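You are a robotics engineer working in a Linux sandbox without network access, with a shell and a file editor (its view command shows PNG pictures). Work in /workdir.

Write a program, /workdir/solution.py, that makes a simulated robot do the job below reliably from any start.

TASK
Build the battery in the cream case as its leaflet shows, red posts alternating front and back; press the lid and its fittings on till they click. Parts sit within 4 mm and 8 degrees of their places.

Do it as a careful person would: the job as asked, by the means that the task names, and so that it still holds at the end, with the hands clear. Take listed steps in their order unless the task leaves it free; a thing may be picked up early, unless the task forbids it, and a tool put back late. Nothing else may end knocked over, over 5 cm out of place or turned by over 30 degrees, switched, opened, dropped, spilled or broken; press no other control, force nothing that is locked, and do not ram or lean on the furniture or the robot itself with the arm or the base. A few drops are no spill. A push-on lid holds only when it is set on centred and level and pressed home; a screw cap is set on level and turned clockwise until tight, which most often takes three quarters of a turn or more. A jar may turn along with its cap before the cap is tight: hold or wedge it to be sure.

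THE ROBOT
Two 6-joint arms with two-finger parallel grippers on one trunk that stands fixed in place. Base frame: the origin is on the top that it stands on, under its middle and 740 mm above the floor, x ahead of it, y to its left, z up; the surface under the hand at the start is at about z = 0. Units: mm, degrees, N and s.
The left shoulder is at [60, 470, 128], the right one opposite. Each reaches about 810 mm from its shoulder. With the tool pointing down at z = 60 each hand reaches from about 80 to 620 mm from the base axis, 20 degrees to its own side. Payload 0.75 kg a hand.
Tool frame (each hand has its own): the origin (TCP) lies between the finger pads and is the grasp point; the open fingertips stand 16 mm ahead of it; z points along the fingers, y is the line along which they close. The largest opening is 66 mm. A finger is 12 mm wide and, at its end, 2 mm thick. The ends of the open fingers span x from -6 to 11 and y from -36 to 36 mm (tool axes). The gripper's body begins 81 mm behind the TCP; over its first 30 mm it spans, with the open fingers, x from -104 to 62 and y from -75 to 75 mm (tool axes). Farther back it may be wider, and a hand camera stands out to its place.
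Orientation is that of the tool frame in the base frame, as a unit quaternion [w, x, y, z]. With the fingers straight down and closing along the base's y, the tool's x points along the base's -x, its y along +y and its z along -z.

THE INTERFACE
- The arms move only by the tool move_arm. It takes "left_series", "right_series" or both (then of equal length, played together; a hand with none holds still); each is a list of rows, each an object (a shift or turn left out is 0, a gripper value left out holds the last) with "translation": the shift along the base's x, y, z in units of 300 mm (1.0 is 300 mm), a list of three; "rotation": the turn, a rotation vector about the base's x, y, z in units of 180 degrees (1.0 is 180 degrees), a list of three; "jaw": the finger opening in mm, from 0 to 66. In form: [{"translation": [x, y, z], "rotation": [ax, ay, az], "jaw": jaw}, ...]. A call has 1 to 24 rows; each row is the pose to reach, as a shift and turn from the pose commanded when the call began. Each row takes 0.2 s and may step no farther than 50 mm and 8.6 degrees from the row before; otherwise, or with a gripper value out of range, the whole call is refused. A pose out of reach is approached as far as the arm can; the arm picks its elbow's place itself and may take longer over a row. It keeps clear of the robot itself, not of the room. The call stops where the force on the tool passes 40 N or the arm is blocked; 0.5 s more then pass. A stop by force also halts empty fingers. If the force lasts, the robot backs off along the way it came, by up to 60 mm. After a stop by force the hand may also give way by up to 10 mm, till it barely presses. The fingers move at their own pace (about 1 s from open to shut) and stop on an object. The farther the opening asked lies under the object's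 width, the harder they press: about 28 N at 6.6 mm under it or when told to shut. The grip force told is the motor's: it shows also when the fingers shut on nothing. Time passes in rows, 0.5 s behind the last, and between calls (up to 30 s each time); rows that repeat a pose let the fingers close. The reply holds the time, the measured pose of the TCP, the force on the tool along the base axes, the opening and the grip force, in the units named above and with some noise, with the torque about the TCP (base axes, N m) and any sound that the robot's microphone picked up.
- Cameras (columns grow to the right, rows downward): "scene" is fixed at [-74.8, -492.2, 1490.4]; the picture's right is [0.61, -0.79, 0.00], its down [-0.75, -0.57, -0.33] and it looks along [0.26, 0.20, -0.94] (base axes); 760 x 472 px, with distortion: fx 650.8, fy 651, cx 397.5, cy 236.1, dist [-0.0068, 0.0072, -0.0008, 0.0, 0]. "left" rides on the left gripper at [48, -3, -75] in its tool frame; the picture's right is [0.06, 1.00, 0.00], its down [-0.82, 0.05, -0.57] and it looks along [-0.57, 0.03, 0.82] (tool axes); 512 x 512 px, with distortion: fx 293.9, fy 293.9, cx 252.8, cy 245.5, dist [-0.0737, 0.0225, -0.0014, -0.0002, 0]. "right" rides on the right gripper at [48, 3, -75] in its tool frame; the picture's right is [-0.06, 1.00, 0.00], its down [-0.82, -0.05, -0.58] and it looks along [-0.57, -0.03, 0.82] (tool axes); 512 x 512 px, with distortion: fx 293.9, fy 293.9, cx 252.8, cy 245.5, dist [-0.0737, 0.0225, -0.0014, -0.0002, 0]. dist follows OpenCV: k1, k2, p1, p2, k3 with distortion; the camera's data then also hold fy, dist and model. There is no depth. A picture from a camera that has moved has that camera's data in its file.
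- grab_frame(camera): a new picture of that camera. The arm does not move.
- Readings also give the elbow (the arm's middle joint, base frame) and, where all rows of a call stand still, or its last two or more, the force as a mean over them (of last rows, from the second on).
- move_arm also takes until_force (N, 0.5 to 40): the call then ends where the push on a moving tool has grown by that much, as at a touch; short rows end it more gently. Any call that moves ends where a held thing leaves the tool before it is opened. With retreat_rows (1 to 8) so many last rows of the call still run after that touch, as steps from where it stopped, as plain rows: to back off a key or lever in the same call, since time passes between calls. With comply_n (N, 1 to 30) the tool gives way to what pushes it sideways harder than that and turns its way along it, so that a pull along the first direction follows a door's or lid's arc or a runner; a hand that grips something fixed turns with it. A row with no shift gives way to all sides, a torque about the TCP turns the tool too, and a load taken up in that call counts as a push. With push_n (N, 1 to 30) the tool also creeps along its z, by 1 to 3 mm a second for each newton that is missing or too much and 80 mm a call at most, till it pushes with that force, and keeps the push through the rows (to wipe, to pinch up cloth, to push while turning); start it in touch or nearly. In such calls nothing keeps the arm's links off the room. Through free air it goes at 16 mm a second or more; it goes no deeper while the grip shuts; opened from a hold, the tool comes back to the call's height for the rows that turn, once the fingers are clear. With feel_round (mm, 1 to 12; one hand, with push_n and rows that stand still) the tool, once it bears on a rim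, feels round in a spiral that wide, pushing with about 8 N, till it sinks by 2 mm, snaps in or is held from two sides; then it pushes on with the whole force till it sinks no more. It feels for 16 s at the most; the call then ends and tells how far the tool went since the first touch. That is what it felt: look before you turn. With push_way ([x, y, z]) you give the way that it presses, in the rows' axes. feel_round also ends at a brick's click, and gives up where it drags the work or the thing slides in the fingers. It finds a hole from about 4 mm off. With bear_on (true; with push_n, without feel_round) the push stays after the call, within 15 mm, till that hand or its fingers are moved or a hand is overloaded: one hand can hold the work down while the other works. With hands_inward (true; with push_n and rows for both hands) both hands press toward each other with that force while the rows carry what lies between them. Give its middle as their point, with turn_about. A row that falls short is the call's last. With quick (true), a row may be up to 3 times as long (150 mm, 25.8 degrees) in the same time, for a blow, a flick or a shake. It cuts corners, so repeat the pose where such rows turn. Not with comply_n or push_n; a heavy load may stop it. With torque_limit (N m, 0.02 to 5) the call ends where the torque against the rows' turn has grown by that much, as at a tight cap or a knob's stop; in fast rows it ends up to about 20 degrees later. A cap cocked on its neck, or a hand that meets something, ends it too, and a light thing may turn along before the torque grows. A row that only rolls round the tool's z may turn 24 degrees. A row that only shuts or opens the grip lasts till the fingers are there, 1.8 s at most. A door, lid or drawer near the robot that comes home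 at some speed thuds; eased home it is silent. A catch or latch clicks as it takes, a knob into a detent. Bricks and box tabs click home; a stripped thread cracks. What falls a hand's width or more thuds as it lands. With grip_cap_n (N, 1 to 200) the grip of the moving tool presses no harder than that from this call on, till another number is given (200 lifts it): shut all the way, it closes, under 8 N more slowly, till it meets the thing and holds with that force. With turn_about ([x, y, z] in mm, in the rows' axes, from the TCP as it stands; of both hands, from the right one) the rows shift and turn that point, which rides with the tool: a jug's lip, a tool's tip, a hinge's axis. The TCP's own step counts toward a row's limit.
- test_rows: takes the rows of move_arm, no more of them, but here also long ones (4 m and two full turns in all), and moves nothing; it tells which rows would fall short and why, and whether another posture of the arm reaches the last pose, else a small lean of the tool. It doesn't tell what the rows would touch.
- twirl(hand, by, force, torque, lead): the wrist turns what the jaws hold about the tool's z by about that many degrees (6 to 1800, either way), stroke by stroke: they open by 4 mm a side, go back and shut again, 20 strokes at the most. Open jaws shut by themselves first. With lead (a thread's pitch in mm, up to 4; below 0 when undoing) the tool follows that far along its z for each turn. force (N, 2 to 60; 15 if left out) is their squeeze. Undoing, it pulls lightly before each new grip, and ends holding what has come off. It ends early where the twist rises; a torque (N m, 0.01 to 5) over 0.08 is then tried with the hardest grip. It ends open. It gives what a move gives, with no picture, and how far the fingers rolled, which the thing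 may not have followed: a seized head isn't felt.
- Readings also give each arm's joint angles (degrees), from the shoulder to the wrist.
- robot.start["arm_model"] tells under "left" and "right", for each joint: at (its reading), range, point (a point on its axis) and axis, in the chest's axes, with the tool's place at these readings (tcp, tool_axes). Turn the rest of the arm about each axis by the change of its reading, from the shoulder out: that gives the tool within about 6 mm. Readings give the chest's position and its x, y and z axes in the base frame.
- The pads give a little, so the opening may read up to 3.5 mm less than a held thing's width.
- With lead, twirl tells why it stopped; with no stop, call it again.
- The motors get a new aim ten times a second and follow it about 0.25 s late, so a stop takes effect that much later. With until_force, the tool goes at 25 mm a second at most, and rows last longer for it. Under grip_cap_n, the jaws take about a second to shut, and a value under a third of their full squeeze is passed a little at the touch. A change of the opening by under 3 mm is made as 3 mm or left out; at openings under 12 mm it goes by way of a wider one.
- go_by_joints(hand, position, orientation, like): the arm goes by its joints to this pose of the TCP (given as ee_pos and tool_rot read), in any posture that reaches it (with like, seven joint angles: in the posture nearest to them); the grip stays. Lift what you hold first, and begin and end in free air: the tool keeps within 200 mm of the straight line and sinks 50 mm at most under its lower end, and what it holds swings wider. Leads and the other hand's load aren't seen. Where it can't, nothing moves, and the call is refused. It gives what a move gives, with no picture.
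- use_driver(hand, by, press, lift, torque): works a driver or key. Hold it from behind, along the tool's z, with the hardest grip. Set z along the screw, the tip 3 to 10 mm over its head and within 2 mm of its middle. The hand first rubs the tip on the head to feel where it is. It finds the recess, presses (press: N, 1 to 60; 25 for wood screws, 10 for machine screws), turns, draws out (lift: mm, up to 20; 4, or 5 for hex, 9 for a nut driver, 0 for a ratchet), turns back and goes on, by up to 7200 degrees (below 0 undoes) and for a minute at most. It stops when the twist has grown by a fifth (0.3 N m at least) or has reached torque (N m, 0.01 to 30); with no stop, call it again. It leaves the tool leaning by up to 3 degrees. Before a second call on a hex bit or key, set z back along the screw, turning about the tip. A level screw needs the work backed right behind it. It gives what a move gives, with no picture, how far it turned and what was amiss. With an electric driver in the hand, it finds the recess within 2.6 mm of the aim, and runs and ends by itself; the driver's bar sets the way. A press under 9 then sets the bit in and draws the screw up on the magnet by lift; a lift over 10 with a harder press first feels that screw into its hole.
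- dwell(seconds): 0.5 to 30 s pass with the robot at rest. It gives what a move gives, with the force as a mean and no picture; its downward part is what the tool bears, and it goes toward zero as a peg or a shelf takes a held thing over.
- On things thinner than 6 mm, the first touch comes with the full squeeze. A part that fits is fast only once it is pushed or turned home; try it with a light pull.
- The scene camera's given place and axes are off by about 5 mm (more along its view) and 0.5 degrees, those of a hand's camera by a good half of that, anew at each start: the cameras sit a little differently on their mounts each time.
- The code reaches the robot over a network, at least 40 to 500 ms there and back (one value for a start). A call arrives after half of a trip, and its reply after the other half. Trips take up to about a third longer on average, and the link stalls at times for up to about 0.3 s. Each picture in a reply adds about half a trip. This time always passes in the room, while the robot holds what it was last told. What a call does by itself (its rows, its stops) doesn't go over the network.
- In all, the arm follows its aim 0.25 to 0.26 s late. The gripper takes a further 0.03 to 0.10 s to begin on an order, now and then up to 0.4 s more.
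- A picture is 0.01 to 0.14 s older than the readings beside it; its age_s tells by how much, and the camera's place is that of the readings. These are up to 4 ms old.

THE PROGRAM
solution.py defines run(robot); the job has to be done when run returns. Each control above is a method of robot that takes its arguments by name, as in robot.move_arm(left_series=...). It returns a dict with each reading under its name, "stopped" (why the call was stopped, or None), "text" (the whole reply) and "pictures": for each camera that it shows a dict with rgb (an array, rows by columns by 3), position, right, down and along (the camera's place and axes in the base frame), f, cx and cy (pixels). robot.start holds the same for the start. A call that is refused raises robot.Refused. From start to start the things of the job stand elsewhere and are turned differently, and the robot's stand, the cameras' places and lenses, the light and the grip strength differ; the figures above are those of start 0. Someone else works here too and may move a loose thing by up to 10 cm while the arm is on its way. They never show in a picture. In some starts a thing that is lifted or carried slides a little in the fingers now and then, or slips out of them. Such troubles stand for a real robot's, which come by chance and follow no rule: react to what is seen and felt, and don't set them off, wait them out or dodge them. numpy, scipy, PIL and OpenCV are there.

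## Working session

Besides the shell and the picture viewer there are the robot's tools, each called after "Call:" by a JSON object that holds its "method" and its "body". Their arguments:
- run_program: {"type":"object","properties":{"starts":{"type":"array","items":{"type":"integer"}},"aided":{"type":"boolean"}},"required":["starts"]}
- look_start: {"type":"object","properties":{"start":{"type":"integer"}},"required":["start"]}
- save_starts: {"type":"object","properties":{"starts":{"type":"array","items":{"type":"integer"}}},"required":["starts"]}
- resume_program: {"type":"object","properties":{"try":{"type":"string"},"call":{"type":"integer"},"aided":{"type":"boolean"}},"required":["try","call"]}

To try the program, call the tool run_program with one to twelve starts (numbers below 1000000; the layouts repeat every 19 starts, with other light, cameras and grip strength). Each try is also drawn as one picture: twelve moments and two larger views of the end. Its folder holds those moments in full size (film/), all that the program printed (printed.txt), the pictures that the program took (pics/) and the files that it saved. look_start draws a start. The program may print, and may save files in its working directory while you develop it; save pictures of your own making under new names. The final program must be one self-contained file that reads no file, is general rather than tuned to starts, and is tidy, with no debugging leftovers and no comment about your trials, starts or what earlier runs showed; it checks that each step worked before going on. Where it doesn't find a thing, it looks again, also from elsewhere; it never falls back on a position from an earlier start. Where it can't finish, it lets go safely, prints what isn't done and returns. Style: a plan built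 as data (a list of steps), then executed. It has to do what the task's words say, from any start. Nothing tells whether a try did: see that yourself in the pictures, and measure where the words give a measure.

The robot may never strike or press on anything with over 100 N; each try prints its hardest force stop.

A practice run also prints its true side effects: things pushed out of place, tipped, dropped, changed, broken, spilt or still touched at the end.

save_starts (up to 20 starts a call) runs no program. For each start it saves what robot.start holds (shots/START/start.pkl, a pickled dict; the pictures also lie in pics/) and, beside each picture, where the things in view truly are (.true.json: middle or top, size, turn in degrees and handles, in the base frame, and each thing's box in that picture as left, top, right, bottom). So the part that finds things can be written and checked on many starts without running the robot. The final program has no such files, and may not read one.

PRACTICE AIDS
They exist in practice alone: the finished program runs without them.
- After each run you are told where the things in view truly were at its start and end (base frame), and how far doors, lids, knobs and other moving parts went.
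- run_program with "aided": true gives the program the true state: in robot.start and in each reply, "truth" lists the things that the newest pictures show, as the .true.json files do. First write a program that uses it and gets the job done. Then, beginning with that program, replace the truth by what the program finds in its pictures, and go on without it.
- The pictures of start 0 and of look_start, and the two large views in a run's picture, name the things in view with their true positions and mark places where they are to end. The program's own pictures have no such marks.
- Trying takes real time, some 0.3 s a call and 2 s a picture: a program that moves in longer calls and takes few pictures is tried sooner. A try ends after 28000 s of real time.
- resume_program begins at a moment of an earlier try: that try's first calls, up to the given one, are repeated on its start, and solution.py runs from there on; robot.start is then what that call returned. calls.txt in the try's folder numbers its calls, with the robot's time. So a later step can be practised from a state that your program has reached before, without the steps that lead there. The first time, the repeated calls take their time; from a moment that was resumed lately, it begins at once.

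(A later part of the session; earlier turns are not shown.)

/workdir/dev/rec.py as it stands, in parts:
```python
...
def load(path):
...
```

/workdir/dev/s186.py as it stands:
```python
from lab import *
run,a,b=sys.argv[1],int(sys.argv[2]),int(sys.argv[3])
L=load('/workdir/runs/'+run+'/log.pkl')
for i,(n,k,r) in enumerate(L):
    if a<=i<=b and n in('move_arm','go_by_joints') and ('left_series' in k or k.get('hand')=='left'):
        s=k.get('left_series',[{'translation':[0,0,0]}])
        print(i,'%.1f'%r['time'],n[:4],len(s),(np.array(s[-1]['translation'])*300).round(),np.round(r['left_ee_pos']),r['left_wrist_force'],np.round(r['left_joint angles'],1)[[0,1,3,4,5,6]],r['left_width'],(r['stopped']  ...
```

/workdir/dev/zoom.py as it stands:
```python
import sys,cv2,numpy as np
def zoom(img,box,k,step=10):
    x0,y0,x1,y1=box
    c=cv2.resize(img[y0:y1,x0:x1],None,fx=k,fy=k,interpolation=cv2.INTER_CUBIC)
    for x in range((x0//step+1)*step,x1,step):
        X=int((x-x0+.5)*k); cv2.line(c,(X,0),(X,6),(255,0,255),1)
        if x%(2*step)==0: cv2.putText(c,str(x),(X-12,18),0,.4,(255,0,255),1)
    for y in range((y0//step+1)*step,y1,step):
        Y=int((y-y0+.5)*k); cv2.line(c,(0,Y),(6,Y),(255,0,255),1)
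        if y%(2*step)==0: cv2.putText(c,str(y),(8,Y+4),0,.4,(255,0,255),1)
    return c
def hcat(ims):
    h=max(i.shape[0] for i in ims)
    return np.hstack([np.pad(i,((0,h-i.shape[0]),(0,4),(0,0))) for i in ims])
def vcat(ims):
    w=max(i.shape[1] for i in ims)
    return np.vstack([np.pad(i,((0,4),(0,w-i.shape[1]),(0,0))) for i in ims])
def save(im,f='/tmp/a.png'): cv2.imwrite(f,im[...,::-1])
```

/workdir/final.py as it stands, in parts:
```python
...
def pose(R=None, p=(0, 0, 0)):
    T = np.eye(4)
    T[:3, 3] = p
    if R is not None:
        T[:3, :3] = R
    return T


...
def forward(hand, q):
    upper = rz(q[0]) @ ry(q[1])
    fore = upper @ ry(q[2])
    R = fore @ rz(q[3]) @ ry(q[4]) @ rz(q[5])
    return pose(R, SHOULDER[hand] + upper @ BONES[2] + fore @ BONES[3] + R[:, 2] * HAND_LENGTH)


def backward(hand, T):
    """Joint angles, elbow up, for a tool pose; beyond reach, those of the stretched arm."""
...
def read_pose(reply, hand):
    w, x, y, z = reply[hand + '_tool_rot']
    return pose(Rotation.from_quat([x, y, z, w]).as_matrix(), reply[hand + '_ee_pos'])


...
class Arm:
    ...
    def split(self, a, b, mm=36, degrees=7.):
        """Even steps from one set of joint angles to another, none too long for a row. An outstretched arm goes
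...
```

View /workdir/runs/056_start186/film.png

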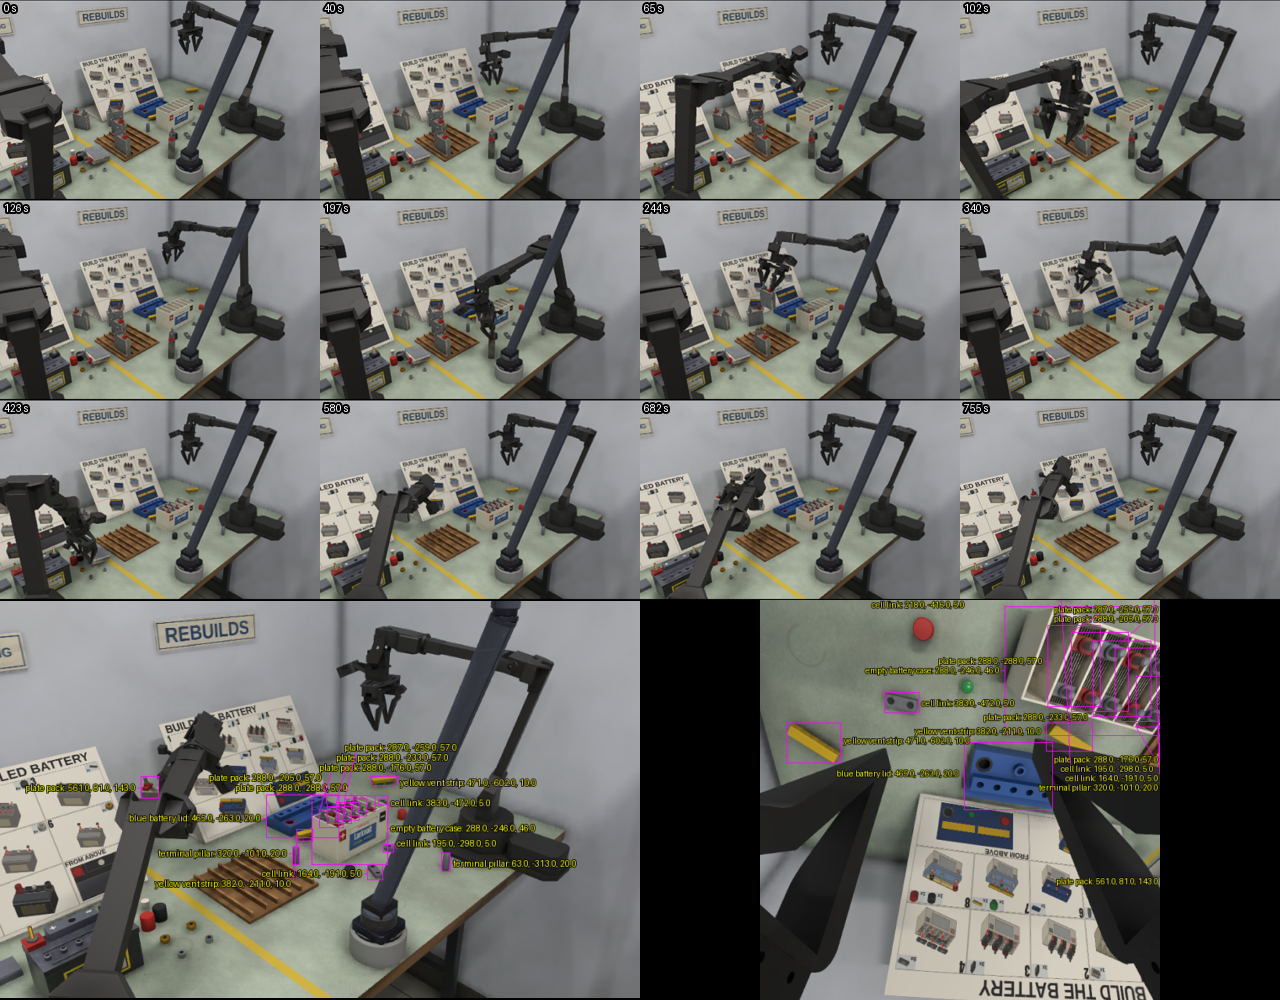

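```bash
cd /workdir/dev; python3 s186.py 056_start186 368 414 | cut -c1-150; python3 - <<'E'
from lab import *
L=load('/workdir/runs/056_start186/log.pkl')
for i in (384,385,386,387,388,415,416,479,480): print(i,L[i][2]['stopped'][:20] if L[i][2].get('stopped') else None)
print(L[384][2]['text'])
for i in (384,385):
  prev=L[i-1][2]; T0=read_pose(prev,'left'); 
  for row in L[i][1]['left_series'][:10]:
    T=pose(Rotation.from_rotvec(np.array(row['rotation'])*np.pi).as_matrix()@T0[:3,:3],T0[:3,3]+300*np.array(row['translation']))
    print(i,np.degrees(backward('left',T)-backward('left',T0)))
E
```

```text
368 529.9 move 21 [ 197. -284. -105.] [493. 123. 187.] [-7.9, 9.8, -2.2] [ 51.   31.6  60.  -37.2  78.7 -96.2] 45.0 
369 530.9 move 1 [ -0. -19.  -8.] [492. 103. 178.] [-8.7, 9.6, -1.9] [  52.8   33.9   58.7  -39.2   77.3 -100.4] 45.0 
372 533.1 move 4 [ 37. -28. -75.] [529.  75. 104.] [-10.1, 12.0, -1.1] [ 51.6  48.   47.4 -39.6  74.4 -99.3] 45.0 
374 535.0 move 3 [ -4.  -1. -22.] [528.  76.  86.] [1.6, -1.6, 3.0] [ 51.6  48.2  50.3 -40.1  72.  -97. ] 45.0 
375 536.0 move 1 [1. 1. 0.] [528.  76.  86.] [-0.5, 0.1, 2.5] [ 51.6  48.3  50.3 -40.1  72.  -97. ] 45.0 
376 537.0 move 1 [ 0.  0. -0.] [527.  77.  82.] [-10.3, 12.4, -1.4] [ 51.6  48.6  50.3 -40.   72.3 -97.2] 45.0 
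377 538.1 move 2 [ -0.  -0. -20.] [528.  77.  66.] [0.6, -0.8, 3.3] [ 51.6  49.   52.6 -40.8  69.6 -95.1] 45.0 
378 539.1 move 1 [-0. -2. -2.] [527.  76.  61.] [-5.4, 6.0, 0.9] [ 51.7  49.5  52.6 -40.8  69.6 -95.1] 45.0 
379 540.3 move 2 [ 1. -0. 16.] [527.  76.  62.] [-1.4, 2.2, -4.5] [ 51.7  49.5  52.5 -40.8  69.5 -95.3] 45.0 
380 541.2 move 1 [ 0. -0.  4.] [528.  76.  63.] [0.9, -0.1, -4.7] [ 51.7  49.5  52.3 -40.8  69.7 -95.3] 45.0 
381 542.1 move 1 [0. 0. 3.] [528.  76.  63.] [4.4, -5.3, -6.1] [ 51.7  49.5  52.3 -40.8  69.7 -95.3] 45.0 
383 544.1 move 2 [0. 0. 0.] [527.  76.  64.] [0.2, 0.5, -1.2] [ 51.7  49.5  52.2 -40.6  70.  -95.3] 23.0 
384 546.2 move 21 [-43.  36. 179.] [526.  77.  91.] [3.5, -3.8, -1.5] [ 51.7  49.   47.4 -39.   75.4 -99.4] 23.0 stopped in hand): the force on the to
385 548.2 move 21 [-41.  33. 176.] [526.  75. 109.] [1.8, -2.1, -0.5] [  51.8   48.9   44.3  -38.6   77.8 -101.6] 23.0 stopped in hand): the force on 
386 550.3 move 21 [-42.  34. 150.] [526.  76. 117.] [2.0, -2.1, -1.3] [  51.8   48.7   43.2  -38.6   78.8 -102. ] 23.0 stopped in hand): the force on 
387 552.5 move 21 [-41.  32. 151.] [525.  74. 125.] [-2.4, 3.0, -3.0] [  52.    48.5   42.1  -38.7   79.5 -102.4] 23.0 stopped in hand): the force on 
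388 554.3 move 21 [-39.  31. 154.] [525.  74. 122.] [-1.7, 2.6, -1.6] [  52.    48.4   42.8  -38.8   79.1 -102.1] 23.0 stopped in hand): the force on 
389 557.8 move 21 [-32.  23. 261.] [526.  66. 183.] [1.7, -2.1, -1.8] [  52.4   48.2   32.1  -38.4   84.5 -106. ] 23.0 stopped int hand): the force on
390 560.0 move 21 [-34.  23. 199.] [530.  62. 201.] [2.5, -3.8, -1.1] [  52.4   48.    29.9  -38.6   83.7 -105.1] 23.0 stopped in hand): the force on 
391 560.9 go_b 1 [0 0 0] [529.  62. 188.] [0.6, -0.5, -1.2] [  52.4   48.6   30.8  -38.1   83.7 -104.8] 23.0 
392 562.7 move 21 [-49.  56.  43.] [525.  64. 173.] [-10.9, 15.4, -9.2] [  52.4   48.5   33.2  -37.8   83.7 -104.8] 23.0 stopped in hand): the force o
393 566.7 move 21 [ -4.   5. 126.] [526.  66. 225.] [0.0, 1.2, -4.3] [  52.4   54.2   12.4  -38.1   93.6 -112.7] 23.0 
394 567.8 go_b 1 [0 0 0] [526.  66. 225.] [2.1, -1.1, -7.4] [  52.4   54.2   12.5  -38.1   93.5 -112.8] 23.0 
395 572.9 move 21 [-23.  24.   1.] [504.  90. 223.] [14.9, -19.4, 0.7] [  52.8   38.    43.1  -38.5   84.5 -105.8] 23.0 
396 575.8 move 11 [-21.  23. -14.] [482. 115. 213.] [11.8, -15.2, -1.8] [  52.9   29.3   59.5  -38.6   79.8 -102.4] 23.0 
398 579.7 move 13 [  53.  -45. -123.] [528.  74. 102.] [-9.7, 12.9, -5.6] [ 51.8  48.2  47.4 -39.6  74.4 -99.2] 23.0 
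399 581.0 move 3 [ -3.   1. -28.] [528.  74.  79.] [-0.8, 2.3, -2.4] [ 51.8  49.2  49.8 -40.2  72.1 -97. ] 23.0 
401 582.8 move 3 [  0.  -0. -17.] [528.  74.  64.] [1.3, -1.7, -0.2] [ 51.8  50.1  51.  -40.7  70.4 -95.4] 23.0 
402 584.5 move 2 [0. 0. 0.] [528.  74.  64.] [-0.4, 0.9, 0.5] [ 51.8  50.1  51.  -40.7  70.4 -95.4] 44.8 
403 586.9 move 8 [-39.  31. 125.] [495. 101. 180.] [9.4, -11.9, 1.0] [  53.    34.8   56.7  -39.6   78.4 -100.7] 44.8 
405 590.2 move 2 [ 24.   7. -13.] [514. 110. 179.] [2.8, -4.1, 1.4] [ 53.   34.8  61.3 -49.8  73.7 -95.3] 44.8 
408 592.4 move 4 [ 37. -30. -72.] [550.  83. 105.] [-8.6, 10.9, 0.8] [ 51.8  48.8  50.2 -50.5  71.  -93.4] 44.8 
410 594.2 move 3 [ -1.   0. -27.] [551.  81.  82.] [-0.3, -0.1, 2.3] [ 51.8  50.4  51.6 -51.5  68.8 -91.1] 44.8 
411 595.4 move 2 [ -1.  -0. -18.] [551.  82.  64.] [0.5, -1.2, 3.1] [ 51.8  51.4  53.3 -52.4  67.1 -88.7] 44.8 
412 596.3 move 1 [ 0. -0. -1.] [550.  82.  62.] [-1.7, 0.7, 3.6] [ 51.8  51.5  53.3 -52.4  67.1 -88.6] 44.8 
414 598.3 move 2 [0. 0. 0.] [551.  82.  60.] [-8.2, 8.7, 1.8] [ 51.8  51.8  53.4 -52.6  67.1 -88.5] 23.0 
384 stopped in row 7 (le
385 stopped in row 7 (le
386 stopped in row 7 (le
387 stopped in row 6 (le
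388 stopped in row 6 (le
415 stopped in row 8 (le
416 stopped in row 6 (le
479 stopped in row 9 (le
480 stopped in row 8 (le
time: 546.2
left_ee_pos: [525.6, 76.8, 91.4]
left_tool_rot: [-0.071, 0.926, 0.176, 0.327]
left_wrist_force: [3.5, -3.8, -1.5]
left_moment: [0.2, 0.09, 0.12]
left_width: 23.0
left_gripper_force: 33.1
left_joint angles: [51.7, 49.0, 0.0, 47.4, -39.0, 75.4, -99.4]
left_elbow: [224.8, 261.7, 279.9]
right_ee_pos: [331.3, -396.4, 268.3]
right_tool_rot: [0.003, -0.111, 0.994, 0.005]
right_wrist_force: [1.8, 0.7, 1.4]
right_moment: [-0.06, 0.02, 0.0]
right_width: 65.7
right_gripper_force: 0.0
right_joint angles: [14.8, -14.7, 0.0, 98.0, 0.5, 96.2, 2.1]
right_elbow: [42.0, -475.1, 433.2]
left joints allow a turn about the tool's z of: [70.0, -270.0]
chest position: [0.0, -0.1, 128.2]
chest axes: [[1.0, 0.0, -0.0001], [0.0, 1.0, 0.0], [0.0001, 0.0, 1.0]]
stops so far: 1, the hardest at 40 N
stopped in row 7 (left hand): the force on the tool passed its limit at 40 N (the readings are from after the stop); the commanded pose is now the measured one
384 [ 0.01 -0.98 -0.87 -0.09  0.92  0.59]
384 [ 0.01 -1.96 -1.72 -0.19  1.82  1.17]
384 [ 0.02 -2.68 -2.62 -0.5   3.06  2.25]
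384 [ 0.03 -3.31 -3.68 -0.79  4.35  3.35]
384 [-0.08 -4.92 -3.29 -0.83  4.67  3.5 ]
384 [-0.19 -6.52 -2.9  -0.87  5.    3.64]
384 [-0.3  -8.12 -2.52 -0.9   5.33  3.79]
384 [-0.4  -9.72 -2.15 -0.95  5.66  3.95]
384 [ -0.51 -11.32  -1.79  -0.99   6.     4.11]
384 [ -0.62 -12.91  -1.43  -1.04   6.34   4.27]
385 [-0.01 -1.31 -0.77  0.13  0.38  0.34]
385 [-0.03 -2.61 -1.54  0.27  0.76  0.68]
385 [-0.04 -3.92 -2.32  0.4   1.15  1.02]
385 [-0.15 -5.32 -2.31  0.35  1.59  1.26]
385 [-0.26 -6.72 -2.31  0.31  2.03  1.5 ]
385 [-0.37 -8.12 -2.31  0.26  2.48  1.74]
385 [-0.48 -9.53 -2.31  0.22  2.92  1.98]
385 [ -0.59 -10.93  -2.31   0.17   3.36   2.22]
385 [ -0.7  -12.33  -2.3    0.13   3.81   2.47]
385 [ -0.81 -13.73  -2.3    0.08   4.25   2.71]
```

```bash
cd /workdir/dev; cat > s187.py <<'E'
from lab import *
def torques(r,hand):
    class A: pass
    q=backward(hand,read_pose(r,hand)); T=pose(p=SHOULDER[hand]); out=[]; tcp=forward(hand,q)[:3,3]
    for j in range(6):
        T=T@pose(p=BONES[j]); ax=T[:3,AXES[j]]
        out.append(ax@(np.cross((tcp-T[:3,3])/1000,r[hand+'_wrist_force'])+r[hand+'_moment'])); T=T@pose(HINGES[j](q[j]))
    return np.array(out),np.degrees(q)
if __name__=='__main__':
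  run,a,b=sys.argv[1],int(sys.argv[2]),int(sys.argv[3])
  L=load('/workdir/runs/'+run+'/log.pkl')
  for i,(n,k,r) in enumerate(L):
    if a<=i<=b and n in('move_arm',) and ('left_series' in k or k.get('hand')=='left') and not r['stopped']:
        t,q=torques(r,'left'); print(i,q.round(1),t.round(1),r['left_width'],'r_tcp %.0f'%np.hypot(*(r['left_ee_pos']-SHOULDER['left'])[:2]), 'reach' if 'out of reach' in r['text'] else '')
E
python3 s187.py 056_start186 368 490; python3 - <<'E'
from lab import *
L=load('/workdir/runs/056_start186/log.pkl')
for i in (393,433,435,452): print(i,L[i][2]['text'][-520:].split('right_elbow')[-1])
E
```

```text
368 [-51.   31.6  60.   37.1  78.6  96.2] [ 1.6  0.6  3.  -0.4  2.7 -0. ] 45.0 r_tcp 555 
369 [-52.8  33.9  58.6  39.1  77.4 100.5] [ 1.   0.5  2.8 -0.6  2.6 -0. ] 45.0 r_tcp 567 
372 [-51.6  48.   47.4  39.5  74.4  99.3] [ 1.5  0.9  3.1 -0.3  2.9  0. ] 45.0 r_tcp 613 
374 [-51.6  48.2  50.3  40.   72.   97. ] [ 0.  -1.8 -1.3  0.4 -0.3 -0. ] 45.0 r_tcp 612 
375 [-51.6  48.3  50.1  40.   72.2  97.1] [-0.  -1.4 -0.6  0.1  0.2 -0. ] 45.0 r_tcp 612 
376 [-51.6  48.6  50.4  40.   72.3  97. ] [ 1.6  1.4  3.5 -0.4  3.   0. ] 45.0 r_tcp 611 
377 [-51.6  48.9  52.7  40.7  69.5  95.1] [-0.  -2.  -1.2  0.3 -0.1 -0.1] 45.0 r_tcp 611 
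378 [-51.7  49.4  52.9  40.8  69.4  94.9] [ 0.8  0.1  1.6 -0.1  1.7 -0. ] 45.0 r_tcp 611 
379 [-51.7  49.5  52.5  40.8  69.5  95.3] [ 0.4  2.7  1.9 -0.6  0.4  0. ] 45.0 r_tcp 611 
380 [-51.7  49.5  52.4  40.7  69.7  95.4] [ 0.3  2.8  1.4 -0.5 -0.   0. ] 45.0 r_tcp 611 
381 [-51.7  49.5  52.3  40.8  69.7  95.2] [-0.8  3.1  0.4 -0.5 -1.4 -0. ] 45.0 r_tcp 612 
383 [-51.7  49.5  52.   40.6  70.2  95.2] [ 0.2  0.6  0.3 -0.1 -0.1  0. ] 23.0 r_tcp 611 
393 [-52.4  54.8  11.2  38.1  94.1 112.9] [ 0.4  2.4  1.3 -0.6  0.3 -0. ] 23.0 r_tcp 617 reach
395 [-52.8  38.   43.2  38.4  84.5 105.9] [-2.9  2.1 -2.6 -0.6 -4.5  0. ] 23.0 r_tcp 584 
396 [-52.9  29.3  59.5  38.6  79.8 102.3] [-2.1  2.8 -2.  -0.5 -3.5 -0. ] 23.0 r_tcp 551 
398 [-51.8  48.2  47.4  39.5  74.5  99.2] [ 2.3  4.   5.  -1.1  3.5 -0. ] 23.0 r_tcp 613 
399 [-51.8  49.1  50.   40.1  72.   96.8] [ 0.8  1.7  1.4 -0.5  0.6 -0. ] 23.0 r_tcp 612 
401 [-51.8  50.1  51.   40.7  70.5  95.3] [-0.2  0.2 -0.2 -0.2 -0.2 -0. ] 23.0 r_tcp 613 
402 [-51.8  50.2  51.   40.7  70.5  95.4] [ 0.2 -0.3 -0.   0.1  0.1  0. ] 44.8 r_tcp 613 
403 [-52.9  34.8  56.8  39.5  78.3 100.7] [-1.8  0.1 -2.9  0.3 -3.2  0. ] 44.8 r_tcp 570 
405 [-53.   34.8  61.4  49.8  73.6  95.3] [-0.7 -0.4 -1.2  0.1 -0.8 -0. ] 44.8 r_tcp 580 
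408 [-51.8  48.8  50.1  50.4  71.1  93.4] [ 2.2 -0.   2.3 -0.3  2.9 -0. ] 44.8 r_tcp 624 
410 [-51.8  50.4  51.6  51.4  68.8  91. ] [ 0.  -1.3 -0.6  0.2  0.2 -0. ] 44.8 r_tcp 626 
411 [-51.8  51.4  53.4  52.5  67.1  88.5] [-0.2 -1.8 -1.2  0.3 -0.1 -0. ] 44.8 r_tcp 626 
412 [-51.8  51.5  53.5  52.5  67.   88.5] [-0.1 -1.9 -0.7  0.2  0.5 -0. ] 44.8 r_tcp 625 
414 [-51.8  51.8  53.2  52.4  67.1  88.6] [ 1.  -0.3  1.8 -0.2  2.1  0. ] 23.0 r_tcp 626 
423 [-53.5  58.8  11.2  48.8  83.6 104.8] [-3.3 12.8  5.6 -3.6 -2.7  0. ] 23.0 r_tcp 652 reach
426 [-53.5  59.1  15.6  48.5  82.9 105.2] [-0.2  3.2  1.7 -0.8  0.2  0. ] 23.0 r_tcp 653 reach
429 [-53.5  61.9  13.7  48.2  84.9 107.6] [-0.5  9.3  4.5 -2.4 -0.4 -0. ] 23.0 r_tcp 651 reach
433 [-53.5  63.6  16.8  48.5  88.6 112.9] [-3.   9.7  3.3 -2.8 -3.8 -0.1] 23.0 r_tcp 636 reach
434 [-53.5  64.5  13.   48.7  90.7 114.9] [-1.9  8.9  3.9 -2.7 -1.3 -0. ] 23.0 r_tcp 634 reach
436 [-53.5  63.5  14.3  48.8  91.7 116.5] [-1.1  9.9  4.6 -2.7 -0.8 -0. ] 23.0 r_tcp 629 reach
438 [-53.5  64.9  11.2  49.4  94.6 119.6] [-1.1  8.9  3.9 -2.6 -1.1 -0. ] 23.0 r_tcp 622 reach
440 [-53.7  63.9  13.3  49.4  95.7 120.6] [-0.3  3.9  1.9 -1.2 -0.  -0. ] 23.0 r_tcp 616 reach
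442 [-53.9  63.7  13.2  50.1  97.8 122.9] [-1.2  7.4  3.  -2.3 -1.5 -0. ] 23.0 r_tcp 609 reach
445 [-54.5  63.3  14.4  51.3 101.1 126.2] [-1.3  9.5  3.9 -2.8 -1.7  0. ] 23.0 r_tcp 596 reach
448 [-55.6  64.5  12.6  53.5 105.3 129.5] [-1.9 11.7  4.7 -3.7 -2.   0. ] 23.0 r_tcp 584 reach
450 [-56.   62.5  16.3  53.6 105.3 129.1] [-1.4  9.   3.5 -2.9 -2.   0. ] 23.0 r_tcp 580 reach
452 [-56.6  60.3  14.3  55.1 108.1 131.9] [-0.8  5.4  2.1 -1.8 -0.9 -0. ] 23.0 r_tcp 570 reach
453 [-57.3  52.2  11.2  54.3 105.6 127.7] [-0.2  5.5  2.6 -1.4  0.  -0. ] 23.0 r_tcp 566 reach
457 [-53.4  37.3  52.7  49.4  78.8 101.1] [-3.3  3.1 -1.8 -0.3 -4.   0.1] 23.0 r_tcp 587 
458 [-53.   35.1  57.4  49.2  75.9  97.9] [-2.8  3.8 -0.7 -0.7 -3.1 -0. ] 23.0 r_tcp 583 
460 [-51.8  49.4  50.6  50.7  70.1  92.4] [ 2.6  3.5  4.8 -1.3  3.6 -0. ] 23.0 r_tcp 625 
461 [-51.8  50.9  51.7  51.5  68.6  90.5] [-0.7  0.5  0.2 -0.1 -0.1  0. ] 23.0 r_tcp 626 
463 [-51.9  51.4  53.9  52.4  66.8  88.3] [-0.6  0.3 -0.  -0.1 -0.1  0. ] 23.0 r_tcp 624 
464 [-51.9  51.4  54.   52.4  66.8  88.3] [0.6 0.4 0.5 0.  0.2 0. ] 44.8 r_tcp 624 
465 [-52.9  34.5  62.3  50.2  73.1  94.7] [-2.3  0.7 -2.7  0.3 -3.2 -0. ] 44.8 r_tcp 579 
467 [-52.9  34.1  58.3  39.2  77.8 100.6] [-0.1  2.7  1.1 -0.4 -0.5 -0. ] 44.8 r_tcp 567 
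470 [-51.7  47.8  46.9  39.2  74.9  99.4] [ 2.2  0.8  3.2 -0.3  3.3  0. ] 44.8 r_tcp 613 
472 [-52.   48.8  49.5  40.2  72.4  97.1] [-0.  -1.9 -1.3  0.3 -0.2 -0. ] 44.8 r_tcp 613 
473 [-51.9  48.7  50.1  40.3  72.   97. ] [-0.8 -1.2 -1.4  0.1 -0.8 -0. ] 44.8 r_tcp 612 
474 [-51.9  48.8  49.8  40.2  72.4  97.1] [-0.7  0.9 -0.5 -0.2 -1.2 -0. ] 44.8 r_tcp 612 
475 [-51.9  49.3  51.9  40.6  70.3  95.1] [-0.1 -1.6 -0.9  0.2  0.  -0. ] 44.8 r_tcp 611 
476 [-52.   49.5  52.   40.6  69.7  95.1] [ 0.1 -1.3 -0.   0.2  0.8 -0. ] 44.8 r_tcp 613 
478 [-51.9  49.5  52.2  40.9  69.4  94.8] [-0.4 -2.5 -1.8  0.4 -0.4  0. ] 23.0 r_tcp 613 
489 [-53.3  55.9  11.2  38.3  90.2 109.6] [-0.8 10.9  5.3 -2.4 -0.1  0. ] 23.0 r_tcp 631 reach
393 : [42.0, -475.1, 433.2]
left joints allow a turn about the tool's z of: [60.0, -290.0]
chest position: [0.0, -0.1, 128.2]
chest axes: [[1.0, 0.0, -0.0001], [0.0, 1.0, 0.0], [0.0001, 0.0, 1.0]]
stops so far: 8, the hardest at 40 N
433 : [42.0, -475.1, 433.2]
left joints allow a turn about the tool's z of: [60.0, -290.0]
chest position: [0.0, -0.1, 128.2]
chest axes: [[1.0, 0.0, -0.0001], [0.0, 1.0, 0.0], [0.0001, 0.0, 1.0]]
stops so far: 20, the hardest at 40 N
435 : [42.0, -475.1, 433.2]
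left joints allow a turn about the tool's z of: [60.0, -290.0]
chest position: [0.0, -0.1, 128.2]
chest axes: [[1.0, 0.0, -0.0001], [0.0, 1.0, 0.0], [0.0001, 0.0, 1.0]]
stops so far: 21, the hardest at 40 N
stopped in row 5 (left hand): the arm was blocked; the commanded pose is now the measured one
452 : [42.0, -475.1, 433.2]
left joints allow a turn about the tool's z of: [40.0, -310.0]
chest position: [0.0, -0.1, 128.2]
chest axes: [[1.0, 0.0, -0.0001], [0.0, 1.0, 0.0], [0.0001, 0.0, 1.0]]
stops so far: 30, the hardest at 40 N
```

```bash
cd /workdir/dev; ls; wc -l parts/*; df -h /workdir | tail -1
```

```text
__pycache__
arm.py
blur.py
build.py
c142.py
crop.py
dims.py
e1.py
e100.py
e101.py
e102.py
e103.py
e104.py
e110.py
e111.py
e112.py
e113.py
e2.py
e3.py
e4.py
e5.py
e81.py
e82.py
e83.py
e84.py
e85.py
e86.py
e87.py
e88.py
e9.py
e90.py
e91.py
e92.py
e93.py
e94.py
ed.py
exp1.py
exp2.py
exp3.py
f1.py
f2.py
f3.py
f4.py
f5.py
f6.py
g1.py
g2.pkl
g2.py
g3.py
g4.py
g5.pkl
g5.py
g6.py
g7.py
g8.py
g9.py
geo.py
gt.py
h1.py
h10.py
h11.py
h12.py
h13.py
h14.py
h15.py
h16.py
h17.py
h2.py
h3.py
h4.py
h5.py
h6.py
h7.py
h8.py
h9.py
i1.py
i2.py
j1.py
j2.py
j3.py
j4.py
j5.py
k1.py
k2.py
k3.py
k4.py
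k5.py
k6.py
k7.py
kin.py
lab.py
lcal.py
lcal2.py
lcal3.py
lcal4.py
lint.py
m1.py
m10.py
m11.py
m2.py
m3.py
m4.py
m5.py
m6.py
m7.py
m8.py
m9.py
mc.py
mont.py
n.sh
n1.py
n2.py
n3.py
o1.py
o2.py
o3.py
o4.py
o5.py
o6.npy
o6.py
o7.py
o8.py
parts
parts_v19
parts_v25
parts_v28
parts_v30
parts_v37
parts_v40
parts_v41
parts_v43
parts_v44
parts_v47
parts_v50
parts_v52
parts_v53
parts_v54
pr1.py
pr2.py
q1.py
q10.py
q11.py
q2.py
q3.py
q4.py
q5.py
q6.py
q7.py
q8.py
q9.py
r1.py
r10.py
r2.py
r3.py
r4.py
r5.py
r6.py
r7.py
r8.py
r9.py
rec.py
s186.py
s187.py
show.py
solution_054.py
st.py
t1.py
t2.py
tr.py
util.py
vis.py
wrap.py
zoom.py
   205 parts/p1_geometry.py
   278 parts/p2_vision.py
   214 parts/p3_arm.py
    96 parts/p4_shapes.py
   164 parts/p5_planning.py
   211 parts/p6_bench.py
   226 parts/p6a_find.py
   522 parts/p7_hands.py
   224 parts/p8_scout.py
   290 parts/p9_job.py
  2430 total
/dev/vda        252G   33G   49G  41% /
```

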